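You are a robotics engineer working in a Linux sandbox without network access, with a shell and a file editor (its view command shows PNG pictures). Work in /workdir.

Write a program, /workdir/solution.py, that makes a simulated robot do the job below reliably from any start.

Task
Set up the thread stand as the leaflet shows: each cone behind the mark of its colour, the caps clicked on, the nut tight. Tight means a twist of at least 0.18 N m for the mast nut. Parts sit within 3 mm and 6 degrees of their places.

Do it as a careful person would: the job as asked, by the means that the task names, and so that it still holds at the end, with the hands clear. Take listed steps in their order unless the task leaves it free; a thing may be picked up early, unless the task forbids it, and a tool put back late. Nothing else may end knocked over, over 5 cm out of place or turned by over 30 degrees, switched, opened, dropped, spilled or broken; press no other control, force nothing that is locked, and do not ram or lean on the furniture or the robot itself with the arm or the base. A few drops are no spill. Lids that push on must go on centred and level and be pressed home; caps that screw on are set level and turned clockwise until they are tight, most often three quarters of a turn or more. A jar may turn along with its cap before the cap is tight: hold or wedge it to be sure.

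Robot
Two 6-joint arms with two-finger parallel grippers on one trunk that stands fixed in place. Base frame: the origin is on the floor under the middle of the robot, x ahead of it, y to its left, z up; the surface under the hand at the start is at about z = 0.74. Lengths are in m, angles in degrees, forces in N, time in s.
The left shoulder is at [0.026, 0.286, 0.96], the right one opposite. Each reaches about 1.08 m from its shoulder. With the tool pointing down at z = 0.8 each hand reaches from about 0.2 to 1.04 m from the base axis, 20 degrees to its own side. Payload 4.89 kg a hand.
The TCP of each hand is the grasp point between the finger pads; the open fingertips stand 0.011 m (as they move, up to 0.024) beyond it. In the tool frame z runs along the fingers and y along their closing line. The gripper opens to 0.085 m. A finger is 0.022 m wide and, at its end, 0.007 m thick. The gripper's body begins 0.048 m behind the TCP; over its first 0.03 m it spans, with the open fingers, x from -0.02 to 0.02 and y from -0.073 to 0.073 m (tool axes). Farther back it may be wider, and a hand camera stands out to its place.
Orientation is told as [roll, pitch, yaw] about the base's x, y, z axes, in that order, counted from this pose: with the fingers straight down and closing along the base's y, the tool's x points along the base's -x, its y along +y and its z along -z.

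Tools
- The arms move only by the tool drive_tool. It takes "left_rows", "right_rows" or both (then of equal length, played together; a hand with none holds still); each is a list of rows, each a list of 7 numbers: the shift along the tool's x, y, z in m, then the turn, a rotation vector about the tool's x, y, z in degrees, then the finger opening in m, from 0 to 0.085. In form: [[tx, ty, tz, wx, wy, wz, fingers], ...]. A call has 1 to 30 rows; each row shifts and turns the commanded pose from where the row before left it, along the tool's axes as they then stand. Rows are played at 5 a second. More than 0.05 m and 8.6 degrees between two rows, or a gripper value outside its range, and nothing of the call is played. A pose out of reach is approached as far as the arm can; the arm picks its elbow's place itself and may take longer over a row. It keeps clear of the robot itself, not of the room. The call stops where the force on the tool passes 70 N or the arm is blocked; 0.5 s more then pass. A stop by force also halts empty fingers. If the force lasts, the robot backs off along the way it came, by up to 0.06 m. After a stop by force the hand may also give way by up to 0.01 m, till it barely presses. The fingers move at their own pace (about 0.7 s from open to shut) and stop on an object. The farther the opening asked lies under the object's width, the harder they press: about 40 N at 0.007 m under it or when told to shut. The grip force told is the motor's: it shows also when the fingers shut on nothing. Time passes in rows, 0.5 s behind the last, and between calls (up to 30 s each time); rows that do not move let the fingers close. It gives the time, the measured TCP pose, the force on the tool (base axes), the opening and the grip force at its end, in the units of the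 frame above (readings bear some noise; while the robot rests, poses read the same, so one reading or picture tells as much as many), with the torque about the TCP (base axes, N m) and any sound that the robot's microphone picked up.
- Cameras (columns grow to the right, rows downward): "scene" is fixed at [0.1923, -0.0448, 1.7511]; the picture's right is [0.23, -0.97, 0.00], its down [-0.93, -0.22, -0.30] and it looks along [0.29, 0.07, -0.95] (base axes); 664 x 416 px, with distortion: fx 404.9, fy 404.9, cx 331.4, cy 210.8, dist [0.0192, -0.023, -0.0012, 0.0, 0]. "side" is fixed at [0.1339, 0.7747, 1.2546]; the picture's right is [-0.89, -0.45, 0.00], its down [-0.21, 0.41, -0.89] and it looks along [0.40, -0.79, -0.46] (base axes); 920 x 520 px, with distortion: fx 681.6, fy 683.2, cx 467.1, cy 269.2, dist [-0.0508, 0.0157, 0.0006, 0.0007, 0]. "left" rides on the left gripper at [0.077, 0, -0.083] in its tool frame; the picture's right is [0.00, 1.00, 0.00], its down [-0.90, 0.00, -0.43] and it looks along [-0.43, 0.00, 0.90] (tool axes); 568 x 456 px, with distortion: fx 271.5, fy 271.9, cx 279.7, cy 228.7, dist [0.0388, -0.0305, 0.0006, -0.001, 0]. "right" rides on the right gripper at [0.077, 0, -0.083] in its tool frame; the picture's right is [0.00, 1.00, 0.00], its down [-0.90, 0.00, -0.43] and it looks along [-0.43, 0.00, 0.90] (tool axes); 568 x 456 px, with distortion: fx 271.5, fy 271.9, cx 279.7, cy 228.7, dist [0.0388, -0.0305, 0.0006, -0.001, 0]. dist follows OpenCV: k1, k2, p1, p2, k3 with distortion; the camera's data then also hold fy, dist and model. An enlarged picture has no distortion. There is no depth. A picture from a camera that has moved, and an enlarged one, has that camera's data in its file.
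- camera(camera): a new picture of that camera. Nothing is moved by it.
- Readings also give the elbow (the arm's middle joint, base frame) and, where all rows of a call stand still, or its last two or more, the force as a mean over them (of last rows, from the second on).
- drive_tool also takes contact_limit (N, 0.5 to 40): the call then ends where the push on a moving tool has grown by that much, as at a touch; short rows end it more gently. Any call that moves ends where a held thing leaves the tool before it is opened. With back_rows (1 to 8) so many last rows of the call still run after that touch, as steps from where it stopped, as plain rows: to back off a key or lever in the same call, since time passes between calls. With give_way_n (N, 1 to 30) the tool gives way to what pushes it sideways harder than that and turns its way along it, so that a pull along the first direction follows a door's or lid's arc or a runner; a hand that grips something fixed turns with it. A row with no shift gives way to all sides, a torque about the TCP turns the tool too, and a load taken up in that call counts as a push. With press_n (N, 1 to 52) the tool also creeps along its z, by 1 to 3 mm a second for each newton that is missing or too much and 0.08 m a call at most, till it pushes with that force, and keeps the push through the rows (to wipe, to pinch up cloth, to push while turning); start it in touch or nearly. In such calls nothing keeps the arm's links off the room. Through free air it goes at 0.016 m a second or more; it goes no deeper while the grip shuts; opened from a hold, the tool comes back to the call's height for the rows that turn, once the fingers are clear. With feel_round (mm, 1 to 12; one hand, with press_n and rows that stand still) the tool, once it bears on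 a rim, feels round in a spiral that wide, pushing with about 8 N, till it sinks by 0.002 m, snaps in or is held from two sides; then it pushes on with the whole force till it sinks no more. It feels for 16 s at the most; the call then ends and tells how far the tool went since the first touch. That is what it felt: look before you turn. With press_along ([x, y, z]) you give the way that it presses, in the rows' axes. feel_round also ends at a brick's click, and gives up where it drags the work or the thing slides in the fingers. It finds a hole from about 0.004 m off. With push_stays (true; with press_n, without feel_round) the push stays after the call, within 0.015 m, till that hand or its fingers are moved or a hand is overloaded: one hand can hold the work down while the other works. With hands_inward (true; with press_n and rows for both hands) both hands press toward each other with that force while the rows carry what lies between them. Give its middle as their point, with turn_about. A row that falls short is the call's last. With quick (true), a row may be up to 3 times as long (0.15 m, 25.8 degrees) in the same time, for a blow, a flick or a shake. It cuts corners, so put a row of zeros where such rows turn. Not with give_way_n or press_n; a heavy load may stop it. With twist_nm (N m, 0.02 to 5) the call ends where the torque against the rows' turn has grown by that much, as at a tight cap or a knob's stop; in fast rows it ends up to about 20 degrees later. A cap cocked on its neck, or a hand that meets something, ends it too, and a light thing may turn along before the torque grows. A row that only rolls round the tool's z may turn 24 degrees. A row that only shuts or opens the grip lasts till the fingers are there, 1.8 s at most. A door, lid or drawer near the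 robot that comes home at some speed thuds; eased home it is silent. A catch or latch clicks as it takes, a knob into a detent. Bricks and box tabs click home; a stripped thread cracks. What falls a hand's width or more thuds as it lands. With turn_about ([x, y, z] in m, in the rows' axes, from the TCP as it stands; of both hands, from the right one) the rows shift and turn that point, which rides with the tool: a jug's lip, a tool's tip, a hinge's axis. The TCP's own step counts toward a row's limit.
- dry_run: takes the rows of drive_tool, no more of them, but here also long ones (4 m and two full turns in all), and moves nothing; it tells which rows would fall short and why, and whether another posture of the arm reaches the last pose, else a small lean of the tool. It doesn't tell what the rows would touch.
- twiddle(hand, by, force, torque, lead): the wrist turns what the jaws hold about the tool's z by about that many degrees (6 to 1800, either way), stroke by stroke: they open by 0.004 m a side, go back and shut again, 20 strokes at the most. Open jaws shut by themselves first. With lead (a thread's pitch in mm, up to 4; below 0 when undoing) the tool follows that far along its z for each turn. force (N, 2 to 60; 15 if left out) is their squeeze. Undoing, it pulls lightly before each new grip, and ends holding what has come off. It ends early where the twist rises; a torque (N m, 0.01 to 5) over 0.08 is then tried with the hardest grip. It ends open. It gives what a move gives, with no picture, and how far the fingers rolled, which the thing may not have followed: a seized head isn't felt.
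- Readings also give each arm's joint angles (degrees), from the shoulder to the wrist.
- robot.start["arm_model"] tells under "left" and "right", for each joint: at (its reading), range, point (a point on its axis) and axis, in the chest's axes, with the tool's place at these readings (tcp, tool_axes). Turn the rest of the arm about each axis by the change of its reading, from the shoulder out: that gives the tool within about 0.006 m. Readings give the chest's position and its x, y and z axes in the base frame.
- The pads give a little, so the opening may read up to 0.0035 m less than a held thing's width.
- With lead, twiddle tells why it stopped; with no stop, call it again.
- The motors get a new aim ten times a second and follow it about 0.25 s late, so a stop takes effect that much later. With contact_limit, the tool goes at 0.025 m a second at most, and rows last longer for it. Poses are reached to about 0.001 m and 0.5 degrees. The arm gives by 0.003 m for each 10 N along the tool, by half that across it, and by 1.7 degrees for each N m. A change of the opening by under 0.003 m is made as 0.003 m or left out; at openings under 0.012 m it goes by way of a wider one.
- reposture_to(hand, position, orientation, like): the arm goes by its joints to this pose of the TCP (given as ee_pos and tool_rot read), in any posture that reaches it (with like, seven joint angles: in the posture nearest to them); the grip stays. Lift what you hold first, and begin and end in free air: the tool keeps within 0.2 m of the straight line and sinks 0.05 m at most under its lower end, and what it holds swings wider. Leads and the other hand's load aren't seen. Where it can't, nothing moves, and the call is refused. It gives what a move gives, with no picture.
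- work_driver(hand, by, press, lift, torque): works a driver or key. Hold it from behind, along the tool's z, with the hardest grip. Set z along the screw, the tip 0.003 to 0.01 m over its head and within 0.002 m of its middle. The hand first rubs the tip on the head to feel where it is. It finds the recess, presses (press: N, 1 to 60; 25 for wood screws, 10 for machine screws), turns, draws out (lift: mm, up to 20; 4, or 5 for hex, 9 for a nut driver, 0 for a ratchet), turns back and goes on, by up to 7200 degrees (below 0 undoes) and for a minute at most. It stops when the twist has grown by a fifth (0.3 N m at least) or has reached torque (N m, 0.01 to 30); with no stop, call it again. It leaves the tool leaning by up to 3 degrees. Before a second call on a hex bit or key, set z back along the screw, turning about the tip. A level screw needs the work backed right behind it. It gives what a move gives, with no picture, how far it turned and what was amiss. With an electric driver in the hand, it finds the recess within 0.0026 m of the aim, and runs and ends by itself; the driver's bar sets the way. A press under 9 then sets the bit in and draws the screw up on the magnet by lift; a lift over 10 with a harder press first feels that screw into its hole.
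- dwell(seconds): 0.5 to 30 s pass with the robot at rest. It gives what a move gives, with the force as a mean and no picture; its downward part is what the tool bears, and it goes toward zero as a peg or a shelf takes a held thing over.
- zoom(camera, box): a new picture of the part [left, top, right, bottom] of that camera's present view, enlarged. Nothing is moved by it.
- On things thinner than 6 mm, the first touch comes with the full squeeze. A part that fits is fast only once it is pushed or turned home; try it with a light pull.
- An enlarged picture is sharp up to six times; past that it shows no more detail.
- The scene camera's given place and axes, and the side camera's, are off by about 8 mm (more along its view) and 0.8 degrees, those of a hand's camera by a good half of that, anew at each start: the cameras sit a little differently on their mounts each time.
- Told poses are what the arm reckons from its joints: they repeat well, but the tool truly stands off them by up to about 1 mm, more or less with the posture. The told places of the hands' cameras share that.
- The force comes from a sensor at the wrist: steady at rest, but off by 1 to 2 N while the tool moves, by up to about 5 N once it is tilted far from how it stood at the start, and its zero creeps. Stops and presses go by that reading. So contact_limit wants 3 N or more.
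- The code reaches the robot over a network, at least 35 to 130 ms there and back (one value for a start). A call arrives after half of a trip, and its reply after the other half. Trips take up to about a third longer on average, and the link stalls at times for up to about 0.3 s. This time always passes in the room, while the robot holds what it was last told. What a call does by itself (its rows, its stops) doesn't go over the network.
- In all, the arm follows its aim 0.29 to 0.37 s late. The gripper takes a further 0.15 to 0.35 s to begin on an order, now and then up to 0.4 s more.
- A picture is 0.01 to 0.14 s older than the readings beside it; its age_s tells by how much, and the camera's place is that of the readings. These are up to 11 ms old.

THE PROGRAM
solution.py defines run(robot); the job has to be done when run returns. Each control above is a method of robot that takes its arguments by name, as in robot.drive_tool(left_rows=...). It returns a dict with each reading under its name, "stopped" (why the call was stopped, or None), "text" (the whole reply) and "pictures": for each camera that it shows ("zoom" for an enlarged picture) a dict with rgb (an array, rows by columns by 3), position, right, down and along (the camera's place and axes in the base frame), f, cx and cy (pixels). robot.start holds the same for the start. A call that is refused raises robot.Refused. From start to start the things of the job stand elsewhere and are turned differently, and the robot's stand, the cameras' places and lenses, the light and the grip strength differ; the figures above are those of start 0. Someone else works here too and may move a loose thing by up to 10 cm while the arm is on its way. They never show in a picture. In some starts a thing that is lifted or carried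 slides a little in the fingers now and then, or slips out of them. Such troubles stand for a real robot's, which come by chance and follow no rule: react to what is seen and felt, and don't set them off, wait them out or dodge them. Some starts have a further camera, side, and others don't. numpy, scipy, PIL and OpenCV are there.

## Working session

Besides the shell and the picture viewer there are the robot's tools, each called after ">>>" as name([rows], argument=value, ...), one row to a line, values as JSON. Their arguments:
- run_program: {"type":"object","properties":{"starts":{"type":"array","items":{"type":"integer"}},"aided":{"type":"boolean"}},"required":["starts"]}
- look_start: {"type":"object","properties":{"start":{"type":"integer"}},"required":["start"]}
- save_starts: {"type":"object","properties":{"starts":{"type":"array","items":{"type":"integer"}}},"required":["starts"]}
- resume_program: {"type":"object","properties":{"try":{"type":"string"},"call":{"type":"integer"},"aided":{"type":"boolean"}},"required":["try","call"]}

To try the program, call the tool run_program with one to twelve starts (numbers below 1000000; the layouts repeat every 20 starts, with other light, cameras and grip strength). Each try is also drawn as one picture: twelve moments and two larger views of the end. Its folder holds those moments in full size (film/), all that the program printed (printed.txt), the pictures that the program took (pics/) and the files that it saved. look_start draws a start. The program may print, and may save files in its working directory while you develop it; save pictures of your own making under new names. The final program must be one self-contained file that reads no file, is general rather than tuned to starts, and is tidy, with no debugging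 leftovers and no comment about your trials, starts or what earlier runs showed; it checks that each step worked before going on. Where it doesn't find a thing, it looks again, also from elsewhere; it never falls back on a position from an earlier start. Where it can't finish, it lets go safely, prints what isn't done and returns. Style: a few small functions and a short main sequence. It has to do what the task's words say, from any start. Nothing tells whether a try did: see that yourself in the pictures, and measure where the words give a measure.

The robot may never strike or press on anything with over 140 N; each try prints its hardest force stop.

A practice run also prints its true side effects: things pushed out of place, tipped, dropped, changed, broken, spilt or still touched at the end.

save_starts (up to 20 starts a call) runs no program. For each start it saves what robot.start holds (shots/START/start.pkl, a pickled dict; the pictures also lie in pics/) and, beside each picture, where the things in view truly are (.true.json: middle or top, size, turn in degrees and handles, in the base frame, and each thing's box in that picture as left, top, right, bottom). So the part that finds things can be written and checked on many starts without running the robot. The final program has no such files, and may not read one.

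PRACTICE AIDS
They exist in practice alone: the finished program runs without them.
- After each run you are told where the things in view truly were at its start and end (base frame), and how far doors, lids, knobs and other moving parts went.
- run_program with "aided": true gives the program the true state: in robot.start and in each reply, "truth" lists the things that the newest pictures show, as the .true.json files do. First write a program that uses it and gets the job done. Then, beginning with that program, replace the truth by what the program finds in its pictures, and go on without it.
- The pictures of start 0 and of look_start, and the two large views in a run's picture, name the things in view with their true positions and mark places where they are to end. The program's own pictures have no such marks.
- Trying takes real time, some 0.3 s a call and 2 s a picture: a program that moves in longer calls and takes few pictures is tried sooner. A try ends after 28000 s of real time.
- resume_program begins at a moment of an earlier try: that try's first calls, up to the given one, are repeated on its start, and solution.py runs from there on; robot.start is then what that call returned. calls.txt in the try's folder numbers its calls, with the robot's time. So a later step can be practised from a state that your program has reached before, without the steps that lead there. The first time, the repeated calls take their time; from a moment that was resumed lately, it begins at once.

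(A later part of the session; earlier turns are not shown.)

>>> run_program(starts=[200,201,202,203,204,205,206,207,208,209,210,211])

```text
start 200: the program ran to its end; ended at 854 s after 548 calls; force stops 0; side effects: none; picture: runs/051_start200/film.png
truly, at the start (base frame, m): thread stand base middle [0.608, -0.043, 0.801], turned -88.0 degrees; cone cushion middle [0.439, 0.239, 0.744], turned -77.0 degrees; cone holder middle [0.432, -0.094, 0.758], turned 77.0 degrees; thread cone middle [0.717, 0.184, 0.782], turned 179.0 degrees; cone cushion middle [0.42, -0.277, 0.744], turned -156.0 degrees; cone holder middle [0.65, 0.431, 0.758], turned -27.0 degrees; thread cone middle [0.631, 0.182, 0.782], turned -87.0 degrees; cone cushion middle [0.506, 0.142, 0.744], turned 145.0 degrees; cone holder middle [0.549, 0.336, 0.758], turned -59.0 degrees; thread cone middle [0.839, 0.259, 0.782], turned -104.0 degrees; cone cushion middle [0.49, 0.055, 0.744], turned 93.0 degrees; cone holder middle [0.54, 0.241, 0.758], turned 50.0 degrees; thread cone middle [0.636, 0.28, 0.782], turned -71.0 degrees; mast foot middle [0.659, -0.25, 0.795], turned -86.0 degrees; mast rod middle [0.663, -0.31, 0.802], turned -86.0 degrees; thread guide bar middle [0.71, -0.068, 0.745], turned 99.0 degrees
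truly, at the end (base frame, m): thread stand base middle [0.608, -0.043, 0.801], turned -88.0 degrees; cone cushion middle [0.615, 0.01, 0.758], turned -163.0 degrees; cone holder middle [0.618, -0.095, 0.781], turned 164.0 degrees; thread cone middle [0.613, 0.08, 0.805], turned 90.0 degrees; cone cushion middle [0.618, -0.095, 0.758], turned -68.0 degrees; cone holder middle [0.613, 0.08, 0.781], turned -114.0 degrees; thread cone middle [0.616, 0.01, 0.805], turned -175.0 degrees; cone cushion middle [0.613, 0.079, 0.758], turned 49.0 degrees; cone holder middle [0.62, -0.164, 0.781], turned 28.0 degrees; thread cone middle [0.618, -0.095, 0.805], turned -12.0 degrees; cone cushion middle [0.62, -0.165, 0.758], turned -173.0 degrees; cone holder middle [0.615, 0.01, 0.781], turned -36.0 degrees; thread cone middle [0.62, -0.165, 0.805], turned 20.0 degrees; mast foot middle [0.616, -0.042, 0.805], turned -89.0 degrees; mast rod middle [0.616, -0.042, 0.892], turned -90.0 degrees; thread guide bar middle [0.616, -0.042, 0.933], turned 93.0 degrees
Setback: the cap missed the pin
The thread stand is set up.

start 201: the program ran to its end; ended at 897 s after 571 calls; force stops 0; side effects: none; picture: runs/051_start201/film.png
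truly, at the start (base frame, m): thread stand base middle [0.522, 0.02, 0.801], turned -90.0 degrees; cone cushion middle [0.351, 0.342, 0.744], turned -3.0 degrees; cone holder middle [0.415, 0.263, 0.758], turned -8.0 degrees; thread cone middle [0.645, 0.252, 0.782], turned -105.0 degrees; cone cushion middle [0.416, 0.066, 0.744], turned -100.0 degrees; cone holder middle [0.438, -0.064, 0.758], turned 165.0 degrees; thread cone middle [0.52, 0.25, 0.782], turned -78.0 degrees; cone cushion middle [0.647, 0.14, 0.744], turned -145.0 degrees; cone holder middle [0.715, 0.328, 0.758], turned 127.0 degrees; thread cone middle [0.637, 0.367, 0.782], turned -120.0 degrees; cone cushion middle [0.343, -0.176, 0.744], turned -108.0 degrees; cone holder middle [0.439, 0.145, 0.758], turned -5.0 degrees; thread cone middle [0.462, 0.367, 0.782], turned -73.0 degrees; mast foot middle [0.555, -0.203, 0.795], turned -85.0 degrees; mast rod middle [0.561, -0.262, 0.802], turned -85.0 degrees; thread guide bar middle [0.332, 0.019, 0.745], turned -83.0 degrees
truly, at the end (base frame, m): thread stand base middle [0.522, 0.02, 0.801], turned -90.0 degrees; cone cushion middle [0.53, -0.032, 0.758], turned 86.0 degrees; cone holder middle [0.53, -0.032, 0.781], turned 79.0 degrees; thread cone middle [0.53, 0.143, 0.805], turned 165.0 degrees; cone cushion middle [0.53, 0.142, 0.758], turned 158.0 degrees; cone holder middle [0.53, -0.102, 0.781], turned -112.0 degrees; thread cone middle [0.53, 0.073, 0.805], turned -166.0 degrees; cone cushion middle [0.53, -0.102, 0.758], turned -46.0 degrees; cone holder middle [0.53, 0.142, 0.781], turned 36.0 degrees; thread cone middle [0.53, -0.033, 0.805], turned -28.0 degrees; cone cushion middle [0.53, 0.072, 0.758], turned 170.0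 degrees; cone holder middle [0.53, 0.073, 0.781], turned -95.0 degrees; thread cone middle [0.53, -0.103, 0.805], turned 16.0 degrees; mast foot middle [0.53, 0.02, 0.805], turned -91.0 degrees; mast rod middle [0.53, 0.02, 0.892], turned -92.0 degrees; thread guide bar middle [0.53, 0.02, 0.933], turned -88.0 degrees
Setback: no cushion where it seemed to be
Setback: the cap missed the pin
The thread stand is set up.

start 202: the program ran to its end; ended at 870 s after 573 calls; force stops 0; side effects: none; picture: runs/051_start202/film.png
truly, at the start (base frame, m): thread stand base middle [0.472, 0.07, 0.801], turned -90.0 degrees; cone cushion middle [0.57, 0.201, 0.744], turned -122.0 degrees; cone holder middle [0.315, 0.431, 0.758], turned 43.0 degrees; thread cone middle [0.58, 0.299, 0.782], turned -80.0 degrees; cone cushion middle [0.373, 0.066, 0.744], turned 81.0 degrees; cone holder middle [0.424, 0.44, 0.758], turned 90.0 degrees; thread cone middle [0.437, 0.308, 0.782], turned -84.0 degrees; cone cushion middle [0.286, -0.252, 0.744], turned -155.0 degrees; cone holder middle [0.571, 0.121, 0.758], turned -102.0 degrees; thread cone middle [0.638, 0.39, 0.782], turned -66.0 degrees; cone cushion middle [0.372, -0.046, 0.744], turned -121.0 degrees; cone holder middle [0.369, 0.221, 0.758], turned -148.0 degrees; thread cone middle [0.519, 0.418, 0.782], turned -98.0 degrees; mast foot middle [0.505, -0.156, 0.795], turned -85.0 degrees; mast rod middle [0.511, -0.215, 0.802], turned -85.0 degrees; thread guide bar middle [0.305, 0.07, 0.745], turned -90.0 degrees
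truly, at the end (base frame, m): thread stand base middle [0.472, 0.07, 0.801], turned -90.0 degrees; cone cushion middle [0.48, 0.192, 0.758], turned 116.0 degrees; cone holder middle [0.48, -0.052, 0.781], turned 24.0 degrees; thread cone middle [0.481, 0.193, 0.805], turned -169.0 degrees; cone cushion middle [0.48, 0.122, 0.758], turned -19.0 degrees; cone holder middle [0.48, 0.123, 0.781], turned 3.0 degrees; thread cone middle [0.481, 0.123, 0.805], turned -173.0 degrees; cone cushion middle [0.48, -0.052, 0.758], turned -69.0 degrees; cone holder middle [0.48, 0.018, 0.781], turned -22.0 degrees; thread cone middle [0.479, 0.019, 0.805], turned 23.0 degrees; cone cushion middle [0.48, 0.018, 0.758], turned -31.0 degrees; cone holder middle [0.48, 0.192, 0.781], turned 110.0 degrees; thread cone middle [0.48, -0.052, 0.805], turned -8.0 degrees; mast foot middle [0.48, 0.07, 0.805], turned -91.0 degrees; mast rod middle [0.48, 0.07, 0.892], turned -91.0 degrees; thread guide bar middle [0.48, 0.07, 0.933], turned 92.0 degrees
The thread stand is set up.

start 203: the program ran to its end; ended at 900 s after 570 calls; force stops 0; side effects: none; picture: runs/051_start203/film.png
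truly, at the start (base frame, m): thread stand base middle [0.597, -0.076, 0.801], turned -103.0 degrees; cone cushion middle [0.369, 0.223, 0.744], turned 46.0 degrees; cone holder middle [0.595, 0.224, 0.758], turned -73.0 degrees; thread cone middle [0.632, 0.156, 0.782], turned -80.0 degrees; cone cushion middle [0.463, 0.037, 0.744], turned -109.0 degrees; cone holder middle [0.48, 0.311, 0.758], turned -25.0 degrees; thread cone middle [0.48, 0.139, 0.782], turned -71.0 degrees; cone cushion middle [0.433, -0.125, 0.744], turned -32.0 degrees; cone holder middle [0.363, 0.109, 0.758], turned -94.0 degrees; thread cone middle [0.669, 0.241, 0.782], turned -26.0 degrees; cone cushion middle [0.388, -0.472, 0.744], turned -75.0 degrees; cone holder middle [0.57, 0.288, 0.758], turned 111.0 degrees; thread cone middle [0.498, 0.229, 0.782], turned -93.0 degrees; mast foot middle [0.58, -0.34, 0.795], turned -96.0 degrees; mast rod middle [0.574, -0.4, 0.802], turned -96.0 degrees; thread guide bar middle [0.319, -0.152, 0.745], turned -78.0 degrees
truly, at the end (base frame, m): thread stand base middle [0.597, -0.076, 0.801], turned -103.0 degrees; cone cushion middle [0.617, -0.028, 0.758], turned -60.0 degrees; cone holder middle [0.617, -0.027, 0.781], turned -169.0 degrees; thread cone middle [0.633, 0.041, 0.805], turned 178.0 degrees; cone cushion middle [0.633, 0.041, 0.758], turned 153.0 degrees; cone holder middle [0.633, 0.041, 0.781], turned -97.0 degrees; thread cone middle [0.616, -0.027, 0.805], turned -176.0 degrees; cone cushion middle [0.577, -0.197, 0.758], turned 43.0 degrees; cone holder middle [0.576, -0.197, 0.781], turned -15.0 degrees; thread cone middle [0.593, -0.129, 0.805], turned 51.0 degrees; cone cushion middle [0.593, -0.128, 0.758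], turned 2.0 degrees; cone holder middle [0.593, -0.129, 0.781], turned -170.0 degrees; thread cone middle [0.577, -0.197, 0.805], turned -17.0 degrees; mast foot middle [0.605, -0.078, 0.805], turned 76.0 degrees; mast rod middle [0.605, -0.078, 0.892], turned 75.0 degrees; thread guide bar middle [0.605, -0.078, 0.933], turned -102.0 degrees
Setback: no cushion where it seemed to be
Setback: the cap missed the pin
The thread stand is set up.

start 204: the program ran to its end; ended at 1129 s after 689 calls; force stops 0; side effects: none; picture: runs/051_start204/film.png
truly, at the start (base frame, m): thread stand base middle [0.561, 0.061, 0.801], turned -92.0 degrees; cone cushion middle [0.451, 0.156, 0.744], turned 104.0 degrees; cone holder middle [0.789, 0.424, 0.758], turned -30.0 degrees; thread cone middle [0.667, 0.296, 0.782], turned -90.0 degrees; cone cushion middle [0.712, 0.21, 0.744], turned -164.0 degrees; cone holder middle [0.861, 0.309, 0.758], turned 88.0 degrees; thread cone middle [0.486, 0.271, 0.782], turned -85.0 degrees; cone cushion middle [0.461, -0.03, 0.744], turned -12.0 degrees; cone holder middle [0.659, 0.121, 0.758], turned 123.0 degrees; thread cone middle [0.659, 0.38, 0.782], turned -90.0 degrees; cone cushion middle [0.434, -0.314, 0.744], turned 137.0 degrees; cone holder middle [0.385, 0.461, 0.758], turned 54.0 degrees; thread cone middle [0.589, 0.301, 0.782], turned -1.0 degrees; mast foot middle [0.609, -0.153, 0.795], turned -90.0 degrees; mast rod middle [0.609, -0.213, 0.802], turned -90.0 degrees; thread guide bar middle [0.369, -0.071, 0.745], turned 87.0 degrees
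truly, at the end (base frame, m): thread stand base middle [0.562, 0.061, 0.801], turned -92.0 degrees; cone cushion middle [0.571, 0.112, 0.758], turned 13.0 degrees; cone holder middle [0.572, 0.112, 0.781], turned -114.0 degrees; thread cone middle [0.575, 0.183, 0.805], turned 178.0 degrees; cone cushion middle [0.574, 0.183, 0.758], turned 119.0 degrees; cone holder middle [0.565, -0.061, 0.781], turned 111.0 degrees; thread cone middle [0.572, 0.113, 0.805], turned -177.0 degrees; cone cushion middle [0.565, -0.062, 0.758], turned 93.0 degrees; cone holder middle [0.568, 0.008, 0.781], turned -132.0 degrees; thread cone middle [0.568, 0.008, 0.805], turned -3.0 degrees; cone cushion middle [0.568, 0.009, 0.758], turned -140.0 degrees; cone holder middle [0.574, 0.182, 0.781], turned -36.0 degrees; thread cone middle [0.566, -0.061, 0.805], turned -75.0 degrees; mast foot middle [0.569, 0.06, 0.805], turned 87.0 degrees; mast rod middle [0.57, 0.06, 0.892], turned -94.0 degrees; thread guide bar middle [0.57, 0.061, 0.933], turned -91.0 degrees
Setback: the cushion left the fingers
Setback: the blue cone left the fingers
Setback: the nut left the fingers
The thread stand is set up.

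start 205: the program ran to its end; ended at 834 s after 533 calls; force stops 0; side effects: none; picture: runs/051_start205/film.png
truly, at the start (base frame, m): thread stand base middle [0.508, 0.04, 0.801], turned -90.0 degrees; cone cushion middle [0.642, 0.07, 0.744], turned 2.0 degrees; cone holder middle [0.352, 0.218, 0.758], turned -21.0 degrees; thread cone middle [0.624, 0.202, 0.782], turned -76.0 degrees; cone cushion middle [0.417, 0.134, 0.744], turned 91.0 degrees; cone holder middle [0.416, 0.029, 0.758], turned -149.0 degrees; thread cone middle [0.542, 0.254, 0.782], turned -92.0 degrees; cone cushion middle [0.629, -0.034, 0.744], turned -102.0 degrees; cone holder middle [0.396, 0.326, 0.758], turned -79.0 degrees; thread cone middle [0.651, 0.318, 0.782], turned -99.0 degrees; cone cushion middle [0.416, -0.089, 0.744], turned 100.0 degrees; cone holder middle [0.497, 0.439, 0.758], turned 5.0 degrees; thread cone middle [0.552, 0.333, 0.782], turned -90.0 degrees; mast foot middle [0.552, -0.188, 0.795], turned -89.0 degrees; mast rod middle [0.553, -0.248, 0.802], turned -89.0 degrees; thread guide bar middle [0.355, 0.034, 0.745], turned -90.0 degrees
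truly, at the end (base frame, m): thread stand base middle [0.508, 0.04, 0.801], turned -90.0 degrees; cone cushion middle [0.516, 0.092, 0.758], turned -96.0 degrees; cone holder middle [0.516, -0.012, 0.781], turned 65.0 degrees; thread cone middle [0.516, 0.163, 0.805], turned -166.0 degrees; cone cushion middle [0.516, 0.162, 0.758], turned 1.0 degrees; cone holder middle [0.516, 0.092, 0.781], turned 116.0 degrees; thread cone middle [0.517, 0.093, 0.805], turned 147.0 degrees; cone cushion middle [0.516, -0.082, 0.758], turned -26.0 degrees; cone holder middle [0.517, 0.162, 0.781], turned -166.0 degrees; thread cone middle [0.516, -0.013, 0.805], turned -9.0 degrees; cone cushion middle [0.516, -0.013, 0.758], turned -164.0 degrees; cone holder middle [0.516, -0.082, 0.781], turned 97.0 degrees; thread cone middle [0.516, -0.082, 0.805], turned 0.0 degrees; mast foot middle [0.516, 0.04, 0.805], turned -91.0 degrees; mast rod middle [0.516, 0.04, 0.892], turned -91.0 degrees; thread guide bar middle [0.516, 0.04, 0.933], turned 92.0 degrees
Setback: the cap missed the pin
The thread stand is set up.

start 206: the program ran to its end; ended at 949 s after 645 calls; force stops 0; side effects: none; picture: runs/051_start206/film.png
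truly, at the start (base frame, m): thread stand base middle [0.465, -0.073, 0.801], turned -87.0 degrees; cone cushion middle [0.598, -0.005, 0.744], turned 142.0 degrees; cone holder middle [0.755, 0.241, 0.758], turned 179.0 degrees; thread cone middle [0.624, 0.104, 0.782], turned -113.0 degrees; cone cushion middle [0.365, 0.161, 0.744], turned 86.0 degrees; cone holder middle [0.568, 0.305, 0.758], turned 119.0 degrees; thread cone middle [0.44, 0.141, 0.782], turned -97.0 degrees; cone cushion middle [0.304, -0.447, 0.744], turned -17.0 degrees; cone holder middle [0.299, 0.273, 0.758], turned 63.0 degrees; thread cone middle [0.593, 0.21, 0.782], turned -82.0 degrees; cone cushion middle [0.592, -0.18, 0.744], turned 7.0 degrees; cone holder middle [0.414, 0.239, 0.758], turned 147.0 degrees; thread cone middle [0.491, 0.222, 0.782], turned -81.0 degrees; mast foot middle [0.507, -0.325, 0.795], turned -82.0 degrees; mast rod middle [0.516, -0.385, 0.802], turned -82.0 degrees; thread guide bar middle [0.314, -0.065, 0.745], turned -91.0 degrees
truly, at the end (base frame, m): thread stand base middle [0.465, -0.073, 0.801], turned -87.0 degrees; cone cushion middle [0.476, -0.124, 0.758], turned -128.0 degrees; cone holder middle [0.47, -0.02, 0.781], turned 28.0 degrees; thread cone middle [0.465, 0.05, 0.805], turned 161.0 degrees; cone cushion middle [0.466, 0.05, 0.758], turned -3.0 degrees; cone holder middle [0.466, 0.05, 0.781], turned 47.0 degrees; thread cone middle [0.47, -0.019, 0.805], turned -168.0 degrees; cone cushion middle [0.48, -0.194, 0.758], turned -26.0 degrees; cone holder middle [0.48, -0.194, 0.781], turned 162.0 degrees; thread cone middle [0.476, -0.125, 0.805], turned 12.0 degrees; cone cushion middle [0.47, -0.02, 0.758], turned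 -69.0 degrees; cone holder middle [0.476, -0.124, 0.781], turned -114.0 degrees; thread cone middle [0.481, -0.194, 0.805], turned 13.0 degrees; mast foot middle [0.473, -0.072, 0.805], turned -87.0 degrees; mast rod middle [0.472, -0.072, 0.892], turned -88.0 degrees; thread guide bar middle [0.472, -0.072, 0.933], turned 96.0 degrees
Setback: no cushion where it seemed to be
Setback: the cap missed the pin
The thread stand is set up.

start 207: the program ran to its end; ended at 1017 s after 636 calls; force stops 0; side effects: none; picture: runs/051_start207/film.png
truly, at the start (base frame, m): thread stand base middle [0.582, -0.059, 0.801], turned -90.0 degrees; cone cushion middle [0.45, -0.077, 0.744], turned 4.0 degrees; cone holder middle [0.543, 0.401, 0.758], turned 129.0 degrees; thread cone middle [0.694, 0.13, 0.782], turned -107.0 degrees; cone cushion middle [0.707, -0.067, 0.744], turned -60.0 degrees; cone holder middle [0.43, 0.031, 0.758], turned 21.0 degrees; thread cone middle [0.6, 0.164, 0.782], turned -117.0 degrees; cone cushion middle [0.386, -0.382, 0.744], turned 108.0 degrees; cone holder middle [0.474, 0.156, 0.758], turned -164.0 degrees; thread cone middle [0.72, 0.272, 0.782], turned -91.0 degrees; cone cushion middle [0.46, -0.167, 0.744], turned -87.0 degrees; cone holder middle [0.44, 0.284, 0.758], turned -137.0 degrees; thread cone middle [0.593, 0.287, 0.782], turned -94.0 degrees; mast foot middle [0.615, -0.285, 0.795], turned -96.0 degrees; mast rod middle [0.609, -0.345, 0.802], turned -96.0 degrees; thread guide bar middle [0.358, -0.061, 0.745], turned -85.0 degrees
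truly, at the end (base frame, m): thread stand base middle [0.582, -0.059, 0.801], turned -90.0 degrees; cone cushion middle [0.591, -0.111, 0.758], turned 97.0 degrees; cone holder middle [0.59, -0.007, 0.781], turned 37.0 degrees; thread cone middle [0.59, 0.063, 0.805], turned 164.0 degrees; cone cushion middle [0.59, 0.064, 0.758], turned 16.0 degrees; cone holder middle [0.591, -0.181, 0.781], turned 114.0 degrees; thread cone middle [0.589, -0.007, 0.805], turned 153.0 degrees; cone cushion middle [0.591, -0.18, 0.758], turned -168.0 degrees; cone holder middle [0.59, 0.064, 0.781], turned 111.0 degrees; thread cone middle [0.59, -0.111, 0.805], turned 0.0 degrees; cone cushion middle [0.59, -0.006, 0.758], turned -171.0 degrees; cone holder middle [0.591, -0.11, 0.781], turned -65.0 degrees; thread cone middle [0.592, -0.181, 0.805], turned -4.0 degrees; mast foot middle [0.591, -0.058, 0.805], turned 90.0 degrees; mast rod middle [0.591, -0.058, 0.892], turned 89.0 degrees; thread guide bar middle [0.591, -0.058, 0.933], turned -87.0 degrees
Setback: no cushion where it seemed to be
Setback: the cushion left the fingers
Setback: the cushion left the fingers
Setback: the cap missed the pin
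The thread stand is set up.

start 208: the program ran to its end; ended at 919 s after 541 calls; force stops 0; side effects: none; picture: runs/051_start208/film.png
truly, at the start (base frame, m): thread stand base middle [0.61, -0.047, 0.801], turned 103.0 degrees; cone cushion middle [0.384, 0.331, 0.744], turned 98.0 degrees; cone holder middle [0.397, 0.188, 0.758], turned -15.0 degrees; thread cone middle [0.69, 0.2, 0.782], turned -94.0 degrees; cone cushion middle [0.483, 0.007, 0.744], turned -97.0 degrees; cone holder middle [0.474, 0.216, 0.758], turned 164.0 degrees; thread cone middle [0.469, 0.124, 0.782], turned -113.0 degrees; cone cushion middle [0.48, -0.075, 0.744], turned -90.0 degrees; cone holder middle [0.565, 0.315, 0.758], turned 18.0 degrees; thread cone middle [0.79, 0.207, 0.782], turned -57.0 degrees; cone cushion middle [0.427, -0.401, 0.744], turned -7.0 degrees; cone holder middle [0.636, 0.406, 0.758], turned 158.0 degrees; thread cone middle [0.591, 0.236, 0.782], turned -93.0 degrees; mast foot middle [0.603, -0.301, 0.795], turned -82.0 degrees; mast rod middle [0.612, -0.36, 0.802], turned -82.0 degrees; thread guide bar middle [0.416, -0.08, 0.745], turned 94.0 degrees
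truly, at the end (base frame, m): thread stand base middle [0.61, -0.047, 0.801], turned 103.0 degrees; cone cushion middle [0.575, 0.07, 0.758], turned 25.0 degrees; cone holder middle [0.614, -0.1, 0.781], turned 82.0 degrees; thread cone middle [0.63, -0.168, 0.805], turned 8.0 degrees; cone cushion middle [0.591, 0.002, 0.758], turned -179.0 degrees; cone holder middle [0.591, 0.002, 0.781], turned 57.0 degrees; thread cone middle [0.615, -0.101, 0.805], turned -9.0 degrees; cone cushion middle [0.614, -0.099, 0.758], turned -32.0 degrees; cone holder middle [0.575, 0.07, 0.781], turned -28.0 degrees; thread cone middle [0.591, 0.003, 0.805], turned -134.0 degrees; cone cushion middle [0.629, -0.168, 0.758], turned 92.0 degrees; cone holder middle [0.629, -0.168, 0.781], turned -101.0 degrees; thread cone middle [0.576, 0.07, 0.805], turned -171.0 degrees; mast foot middle [0.602, -0.049, 0.805], turned 102.0 degrees; mast rod middle [0.602, -0.049, 0.892], turned 102.0 degrees; thread guide bar middle [0.602, -0.049, 0.933], turned -75.0 degrees
The thread stand is set up.

start 209: the program ran to its end; ended at 914 s after 578 calls; force stops 0; side effects: none; picture: runs/051_start209/film.png
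truly, at the start (base frame, m): thread stand base middle [0.623, -0.144, 0.801], turned -82.0 degrees; cone cushion middle [0.44, 0.008, 0.744], turned -163.0 degrees; cone holder middle [0.473, -0.093, 0.758], turned -113.0 degrees; thread cone middle [0.663, 0.073, 0.782], turned -88.0 degrees; cone cushion middle [0.494, -0.25, 0.744], turned 82.0 degrees; cone holder middle [0.625, 0.255, 0.758], turned -97.0 degrees; thread cone middle [0.568, 0.099, 0.782], turned -78.0 degrees; cone cushion middle [0.345, -0.415, 0.744], turned -69.0 degrees; cone holder middle [0.517, 0.023, 0.758], turned -168.0 degrees; thread cone middle [0.702, 0.176, 0.782], turned -80.0 degrees; cone cushion middle [0.622, -0.51, 0.744], turned -96.0 degrees; cone holder middle [0.38, 0.256, 0.758], turned -74.0 degrees; thread cone middle [0.45, 0.103, 0.782], turned -83.0 degrees; mast foot middle [0.578, -0.373, 0.795], turned -92.0 degrees; mast rod middle [0.577, -0.433, 0.802], turned -92.0 degrees; thread guide bar middle [0.345, -0.211, 0.745], turned -87.0 degrees
truly, at the end (base frame, m): thread stand base middle [0.623, -0.144, 0.801], turned -82.0 degrees; cone cushion middle [0.638, -0.195, 0.758], turned -67.0 degrees; cone holder middle [0.647, -0.264, 0.781], turned -14.0 degrees; thread cone middle [0.614, -0.022, 0.805], turned -170.0 degrees; cone cushion middle [0.624, -0.091, 0.758], turned -5.0 degrees; cone holder middle [0.615, -0.022, 0.781], turned 178.0 degrees; thread cone middle [0.623, -0.09, 0.805], turned -159.0 degrees; cone cushion middle [0.647, -0.264, 0.758], turned 23.0 degrees; cone holder middle [0.624, -0.091, 0.781], turned 114.0 degrees; thread cone middle [0.637, -0.195, 0.805], turned 18.0 degrees; cone cushion middle [0.614, -0.022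, 0.758], turned -157.0 degrees; cone holder middle [0.637, -0.195, 0.781], turned 31.0 degrees; thread cone middle [0.646, -0.264, 0.805], turned 15.0 degrees; mast foot middle [0.631, -0.143, 0.805], turned 97.0 degrees; mast rod middle [0.63, -0.143, 0.892], turned 97.0 degrees; thread guide bar middle [0.63, -0.143, 0.933], turned -81.0 degrees
Setback: no cushion where it seemed to be
The thread stand is set up.

start 210: the program ran to its end; ended at 821 s after 549 calls; force stops 0; side effects: none; picture: runs/051_start210/film.png
truly, at the start (base frame, m): thread stand base middle [0.478, 0.01, 0.801], turned 174.0 degrees; cone cushion middle [0.389, 0.189, 0.744], turned -171.0 degrees; cone holder middle [0.398, 0.114, 0.758], turned 143.0 degrees; thread cone middle [0.662, 0.192, 0.782], turned -86.0 degrees; cone cushion middle [0.599, -0.167, 0.744], turned -90.0 degrees; cone holder middle [0.382, 0.361, 0.758], turned -42.0 degrees; thread cone middle [0.553, 0.134, 0.782], turned -94.0 degrees; cone cushion middle [0.425, -0.131, 0.744], turned -85.0 degrees; cone holder middle [0.722, 0.365, 0.758], turned 174.0 degrees; thread cone middle [0.639, 0.279, 0.782], turned -106.0 degrees; cone cushion middle [0.628, -0.394, 0.744], turned -87.0 degrees; cone holder middle [0.66, 0.108, 0.758], turned -13.0 degrees; thread cone middle [0.556, 0.311, 0.782], turned -111.0 degrees; mast foot middle [0.554, -0.258, 0.795], turned -88.0 degrees; mast rod middle [0.556, -0.318, 0.802], turned -88.0 degrees; thread guide bar middle [0.328, -0.237, 0.745], turned -99.0 degrees
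truly, at the end (base frame, m): thread stand base middle [0.478, 0.01, 0.801], turned 174.0 degrees; cone cushion middle [0.426, 0.008, 0.758], turned -110.0 degrees; cone holder middle [0.356, 0.015, 0.781], turned 142.0 degrees; thread cone middle [0.599, -0.012, 0.805], turned 28.0 degrees; cone cushion middle [0.599, -0.012, 0.758], turned -52.0 degrees; cone holder middle [0.426, 0.008, 0.781], turned -49.0 degrees; thread cone middle [0.53, -0.005, 0.805], turned -55.0 degrees; cone cushion middle [0.356, 0.015, 0.758], turned -84.0 degrees; cone holder middle [0.599, -0.012, 0.781], turned -150.0 degrees; thread cone middle [0.425, 0.008, 0.805], turned -112.0 degrees; cone cushion middle [0.529, -0.004, 0.758], turned -48.0 degrees; cone holder middle [0.529, -0.004, 0.781], turned 66.0 degrees; thread cone middle [0.356, 0.015, 0.805], turned -118.0 degrees; mast foot middle [0.478, 0.002, 0.805], turned -8.0 degrees; mast rod middle [0.477, 0.002, 0.892], turned -8.0 degrees; thread guide bar middle [0.478, 0.002, 0.933], turned 175.0 degrees
Setback: the cushion left the fingers
Setback: the cap missed the pin
Setback: the nut missed the stud
The thread stand is set up.

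start 211: the program ran to its end; ended at 882 s after 524 calls; force stops 0; side effects: none; picture: runs/051_start211/film.png
truly, at the start (base frame, m): thread stand base middle [0.584, 0.003, 0.801], turned -89.0 degrees; cone cushion middle [0.453, -0.039, 0.744], turned -162.0 degrees; cone holder middle [0.375, 0.354, 0.758], turned -125.0 degrees; thread cone middle [0.671, 0.255, 0.782], turned -79.0 degrees; cone cushion middle [0.724, -0.128, 0.744], turned 140.0 degrees; cone holder middle [0.46, 0.335, 0.758], turned 30.0 degrees; thread cone middle [0.594, 0.26, 0.782], turned -88.0 degrees; cone cushion middle [0.693, 0.086, 0.744], turned -30.0 degrees; cone holder middle [0.454, 0.398, 0.758], turned -15.0 degrees; thread cone middle [0.725, 0.365, 0.782], turned -38.0 degrees; cone cushion middle [0.372, -0.204, 0.744], turned 162.0 degrees; cone holder middle [0.453, 0.211, 0.758], turned 36.0 degrees; thread cone middle [0.596, 0.34, 0.782], turned -95.0 degrees; mast foot middle [0.615, -0.255, 0.795], turned -83.0 degrees; mast rod middle [0.622, -0.314, 0.802], turned -83.0 degrees; thread guide bar middle [0.386, 0.105, 0.745], turned -89.0 degrees
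truly, at the end (base frame, m): thread stand base middle [0.584, 0.003, 0.801], turned -89.0 degrees; cone cushion middle [0.591, 0.055, 0.758], turned 102.0 degrees; cone holder middle [0.593, -0.049, 0.781], turned -30.0 degrees; thread cone middle [0.591, 0.125, 0.805], turned -167.0 degrees; cone cushion middle [0.593, -0.119, 0.758], turned -134.0 degrees; cone holder middle [0.591, 0.055, 0.781], turned -65.0 degrees; thread cone middle [0.592, 0.055, 0.805], turned 153.0 degrees; cone cushion middle [0.59, 0.125, 0.758], turned -119.0 degrees; cone holder middle [0.59, 0.125, 0.781], turned -108.0 degrees; thread cone middle [0.593, -0.05, 0.805], turned 52.0 degrees; cone cushion middle [0.592, -0.049, 0.758], turned -100.0 degrees; cone holder middle [0.594, -0.119, 0.781], turned 124.0 degrees; thread cone middle [0.594, -0.119, 0.805], turned -4.0 degrees; mast foot middle [0.592, 0.003, 0.805], turned -91.0 degrees; mast rod middle [0.592, 0.003, 0.892], turned -92.0 degrees; thread guide bar middle [0.592, 0.003, 0.933], turned -88.0 degrees
The thread stand is set up.
```

```bash
cd /workdir; ls runs/051_start200 runs/051_start200/film; ls runs/051_start200/pics | wc -l; sed -n 1,12p runs/051_start200/calls.txt | cut -c1-260
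```

```text
runs/051_start200:
calls.txt
film
film.png
pics
printed.txt
solution.py

runs/051_start200/film:
00_0s.png
01_34s.png
02_59s.png
03_104s.png
04_151s.png
05_193s.png
06_278s.png
07_350s.png
08_485s.png
09_672s.png
10_747s.png
11_854s.png
342
1 1.3 s drive_tool
2 3.8 s drive_tool
3 5.3 s drive_tool
4 7.8 s drive_tool
5 9.7 s drive_tool
6 9.8 s camera
7 11.9 s drive_tool
8 12.0 s camera
9 14.1 s drive_tool
10 14.2 s camera
11 17.1 s drive_tool
12 17.2 s camera
```

View /workdir/runs/051_start204/film.png

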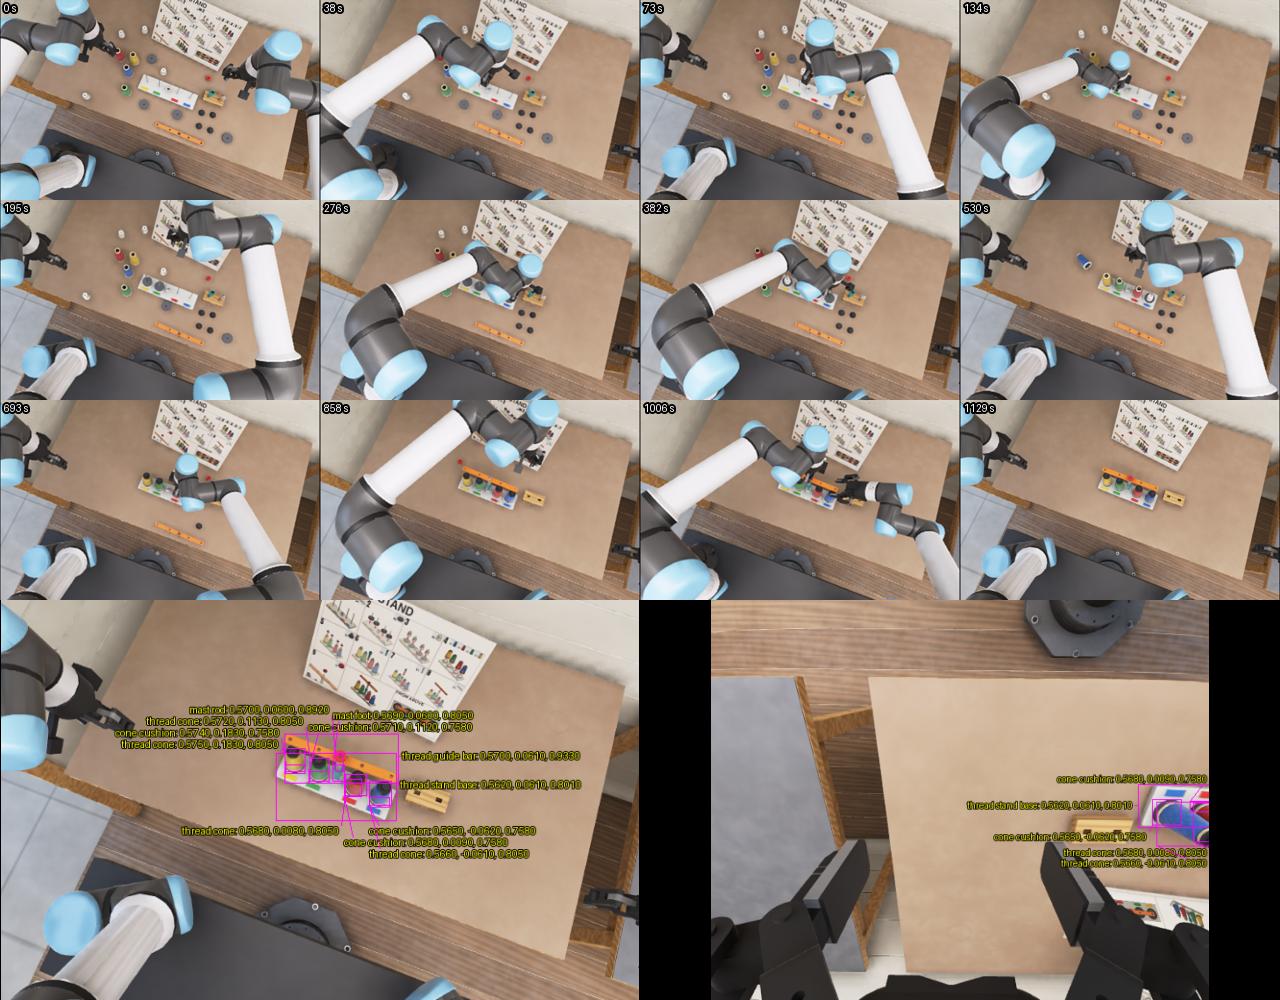

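```bash
cd /workdir; for r in 03 04 05; do for d in runs/${r}*; do if [ -f $d/printed.txt ]; then echo "$(basename $d | cut -c1-3) $(grep -c 'cap missed' $d/printed.txt) $(grep -c 'set up' $d/printed.txt)"; fi; done; done | awk '{n[$1]++; m[$1]+=$2; s[$1]+=$3} END{for(k in n) print k, n[k], m[k], s[k]}' | sort; ls runs/051_start205/pics | sed -n '150,260p' | tr '\n' ' '; cat dev/d_arm.py
```

```text
030 6 0 0
031 12 0 12
032 10 0 9
033 1 0 1
034 1 0 1
035 12 0 11
040 10 0 10
041 1 0 0
042 2 0 0
043 2 0 1
044 2 0 1
045 1 0 0
046 12 2 11
047 8 0 0
048 6 0 0
049 8 0 0
050 6 0 0
051 12 7 12
223_zoom.png 226_zoom.json 226_zoom.png 231_left.json 231_left.png 232_zoom.json 232_zoom.png 233_zoom.json 233_zoom.png 240_zoom.json 240_zoom.png 242_left.json 242_left.png 243_zoom.json 243_zoom.png 246_zoom.json 246_zoom.png 252_left.json 252_left.png 253_zoom.json 253_zoom.png 254_zoom.json 254_zoom.png 261_zoom.json 261_zoom.png 263_left.json 263_left.png 264_zoom.json 264_zoom.png 267_zoom.json 267_zoom.png 273_left.json 273_left.png 274_zoom.json 274_zoom.png 275_zoom.json 275_zoom.png 281_zoom.json 281_zoom.png 283_left.json 283_left.png 284_zoom.json 284_zoom.png 287_zoom.json 287_zoom.png 293_left.json 293_left.png 294_zoom.json 294_zoom.png 295_zoom.json 295_zoom.png 301_zoom.json 301_zoom.png 304_left.json 304_left.png 305_zoom.json 305_zoom.png 308_zoom.json 308_zoom.png 313_left.json 313_left.png 314_zoom.json 314_zoom.png 315_zoom.json 315_zoom.png 322_zoom.json 322_zoom.png 326_right.json 326_right.png 327_zoom.json 327_zoom.png 330_zoom.json 330_zoom.png 336_right.json 336_right.png 337_zoom.json 337_zoom.png 338_zoom.json 338_zoom.png 346_zoom.json 346_zoom.png 348_right.json 348_right.png 349_zoom.json 349_zoom.png 352_zoom.json 352_zoom.png 358_right.json 358_right.png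 359_zoom.json 359_zoom.png 360_zoom.json 360_zoom.png 367_right.json 367_right.png 368_zoom.json 368_zoom.png 369_zoom.json 369_zoom.png 377_zoom.json 377_zoom.png 379_right.json 379_right.png 380_zoom.json 380_zoom.png 384_zoom.json 384_zoom.png 390_right.json 390_right.png 391_zoom.json 391_zoom.png 

# ---------------------------------------------------------------- the arms

class Setback(Exception):
    """Something went wrong that may be tried again."""


DOWN = np.diag([-1.0, 1, -1, 1])
WIDE_OPEN, MOST_YAW, NEAREST = 0.085, 118, 0.23


def tool_pose(position, yaw=0, lean=0):
    """Fingers down; a lean lays the hand over toward its yaw and so raises the camera."""
    return frame(position, UP * yaw) @ frame(turn=(0, lean, 0)) @ DOWN


def yaw_of(tool):
    return heading(tool @ DOWN)


def rows_between(start, goal, opening, stride):
    """Rows of drive_tool for a straight move; the wrist never turns through the back."""
    turns = np.array([turn_of(start @ DOWN), turn_of(goal @ DOWN)])
    way, angle = np.linalg.norm(goal[:3, 3] - start[:3, 3]), np.linalg.norm(turns[1] - turns[0])
    count = int(max(way / 0.045, angle / 8) / stride) + 1
    poses = [frame((1 - t) * start[:3, 3] + t * goal[:3, 3], (1 - t) * turns[0] + t * turns[1]) @ DOWN
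             for t in np.linspace(0, 1, count + 1)]
    steps = [inv(a) @ b for a, b in zip(poses, poses[1:])]
    return [[*step[:3, 3].tolist(), *turn_of(step).tolist(), float(opening)] for step in steps]


class Arm:
    """One arm with its gripper and its camera."""

    def __init__(self, robot, name, side):
        self.robot, self.name, self.side = robot, name, side
        self.shoulder = np.array([0.06, side * 0.42, 0.96])
        self.read(robot.start)
        self.opening = WIDE_OPEN
        picture = robot.start["pictures"][name]
        self.lens = View(picture, self.pose, carry(inv(self.pose), picture["position"]))
        self.mount, self.mount_error = inv(self.pose) @ self.lens.told, np.eye(4)
        self.kind = self.held = None
        self.clicked = False

    def read(self, reply):
        turn = Rotation.from_euler("xyz", reply[self.name + "_tool_rot"], degrees=True).as_rotvec(degrees=True)
        self.pose = frame(reply[self.name + "_ee_pos"], turn) @ DOWN
        self.gap = min(reply[self.name + "_finger_gap"], WIDE_OPEN)
        self.reply = reply

    def wrist_joints(self, tool):
        """Where the wrist's three joints would lie, from the hand inward."""
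        last = carry(tool, [0, 0, -WRIST])
        across = unit(np.cross(UP, last - self.shoulder))
        second = last - 0.1 * unit(np.cross(tool[:3, 2], across))
        return last, second, second + 0.127 * self.side * across

    def overreach(self, tool):
        """How far the pose lies too far out or too near the trunk or the other arm, and the level way back."""
        last, second, _ = np.array(self.wrist_joints(tool)) - self.shoulder
        beyond = np.linalg.norm(second[:2]) - np.sqrt(max(0.805 ** 2 - second[2] ** 2, 0))
        within, outward = NEAREST - np.linalg.norm(last[:2]), unit(last * (1, 1, 0))
        across = -self.side * last[1] - 0.63 - 0.8 * max(last[0] - 0.29, 0)
        limits = (beyond, -outward), (within, outward), (across, np.array([0, self.side, 0]))
        return max(limits, key=lambda limit: limit[0])

    def pulled_in(self, tool):
        beyond, inward = self.overreach(tool)
        return shifted(tool, max(beyond, 0) * inward)

    def reaches(self, *goals):
        """Whether the arm can go through the poses."""
        return (all(self.overreach(goal)[0] < 0.03 for goal in goals) and
                "fall short" not in self.robot.dry_run(**{self.name + "_rows": self.rows(*goals, stride=6)})["text"])

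    def bulk(self, tool, opening):
        """Points all over the gripper and the wrist's joints at that pose."""
        joints = [joint + JOINT_SKIN for joint in self.wrist_joints(tool)[1:]]
        return np.vstack([carry(tool, gripper_skin(opening))] + joints)

    def play(self, rows, **options):
        """Plays rows and tells why they were stopped, if they were."""
        for first in range(0, len(rows), 30):
            self.read(self.robot.drive_tool(**{self.name + "_rows": rows[first:first + 30]}, **options))
            sounds = " ".join(line for line in self.reply["text"].splitlines() if line.startswith("heard"))
            self.clicked |= "snap" in sounds or "click" in sounds
            if self.reply["stopped"]:
                break
        return self.reply["stopped"]

    def still(self, count):
        return [[0.0] * 6 + [float(self.opening)]] * count

    def rows(self, *goals, stride=1):
        return [row for a, b in zip((self.pose, *goals), goals) for row in rows_between(a, b, self.opening, stride)]

    def move(self, *goals, slack=0.006):
        """Goes through the poses, in free air."""
        for way in (goals, goals[-1:], goals[-1:]):
            stopped = self.play(self.rows(*way) + self.still(2))
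            self.check_hold()
            miss = np.linalg.norm(self.pose[:3, 3] - goals[-1][:3, 3])
            stopped = stopped or np.linalg.norm(self.reply[self.name + "_force"]) > 15
            if stopped or miss < 0.0025:
                break
        if stopped or miss > slack:
            raise Setback(f"the {self.name} arm was held up")

    def feel_to(self, goal, touch):
        """Goes slowly to the pose and tells whether a push of `touch` newtons ended that early."""
        stopped = self.play(self.rows(goal), contact_limit=touch)
        self.check_hold()
        return bool(stopped)

    def lower(self, depth, touch):
        return self.feel_to(raised(self.pose, -depth), touch)

    def rise(self, height):
        self.move(self.pulled_in(raised(self.pose, max(height - self.pose[2, 3], 0))), slack=0.03)

    def press(self, force, rows=5, **options):
        self.play(self.still(rows), press_n=force, press_along=(-self.pose[2, :3]).tolist(), **options)
        self.check_hold()

    def roll(self, angle, lead=0, **options):
        """Turns the hand clockwise, sinking by `lead` a turn."""
        count = int(abs(angle) / 23.5) + 1
        row = [0, 0, lead * angle / 360 / count, 0, 0, float(angle / count), self.opening]
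        return self.play([row] * count, **options)

    def twist(self):
        return self.reply[self.name + "_ft_torque"][2]

    def fingers(self, opening):
        self.opening = float(np.clip(opening, 0, WIDE_OPEN))
        self.play(self.still(1))

    def check_hold(self):
        if self.kind and self.gap < self.opening + 1.5 * MM:
            name, self.kind, self.held = self.kind.name, None, None
            raise Setback(f"the {name} left the fingers")

    def hang(self, tool):
        """How far the fingers, or what they hold, would stand below the TCP at that pose."""
        points = np.vstack([[0, 0, 0.03], carry(self.held, corners(self.kind.solids))]) if self.kind else [[0, 0, 0.03]]
        return max(0.03, tool[2, 3] - carry(tool, points)[:, 2].min())

    def view(self, picture, load=()):
        return View(picture, self.pose, self.mount[:3, 3], self.mount_error, [(gripper(self.gap), self.pose), *load])

    def load(self):
        return [(self.kind.solids, self.pose @ self.held)] if self.kind else []

    def look(self):
        return self.view(self.robot.camera(camera=self.name)["pictures"][self.name], self.load())

    def zoom(self, points):
        """An enlarged picture round the points."""
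        wide = self.lens
        pixels = wide.pixels(carry(inv(self.pose @ self.mount @ self.mount_error), points))
        half = wide.size / 2 * np.clip(((np.ptp(pixels, axis=0) + 30) / wide.size).max(), 0.17, 1)
        centre = np.clip((pixels.min(0) + pixels.max(0)) / 2, half, wide.size - half)
        box = [int(round(edge)) for edge in (*(centre - half), *(centre + half))]
        return self.view(self.robot.zoom(camera=self.name, box=box)["pictures"]["zoom"])
```

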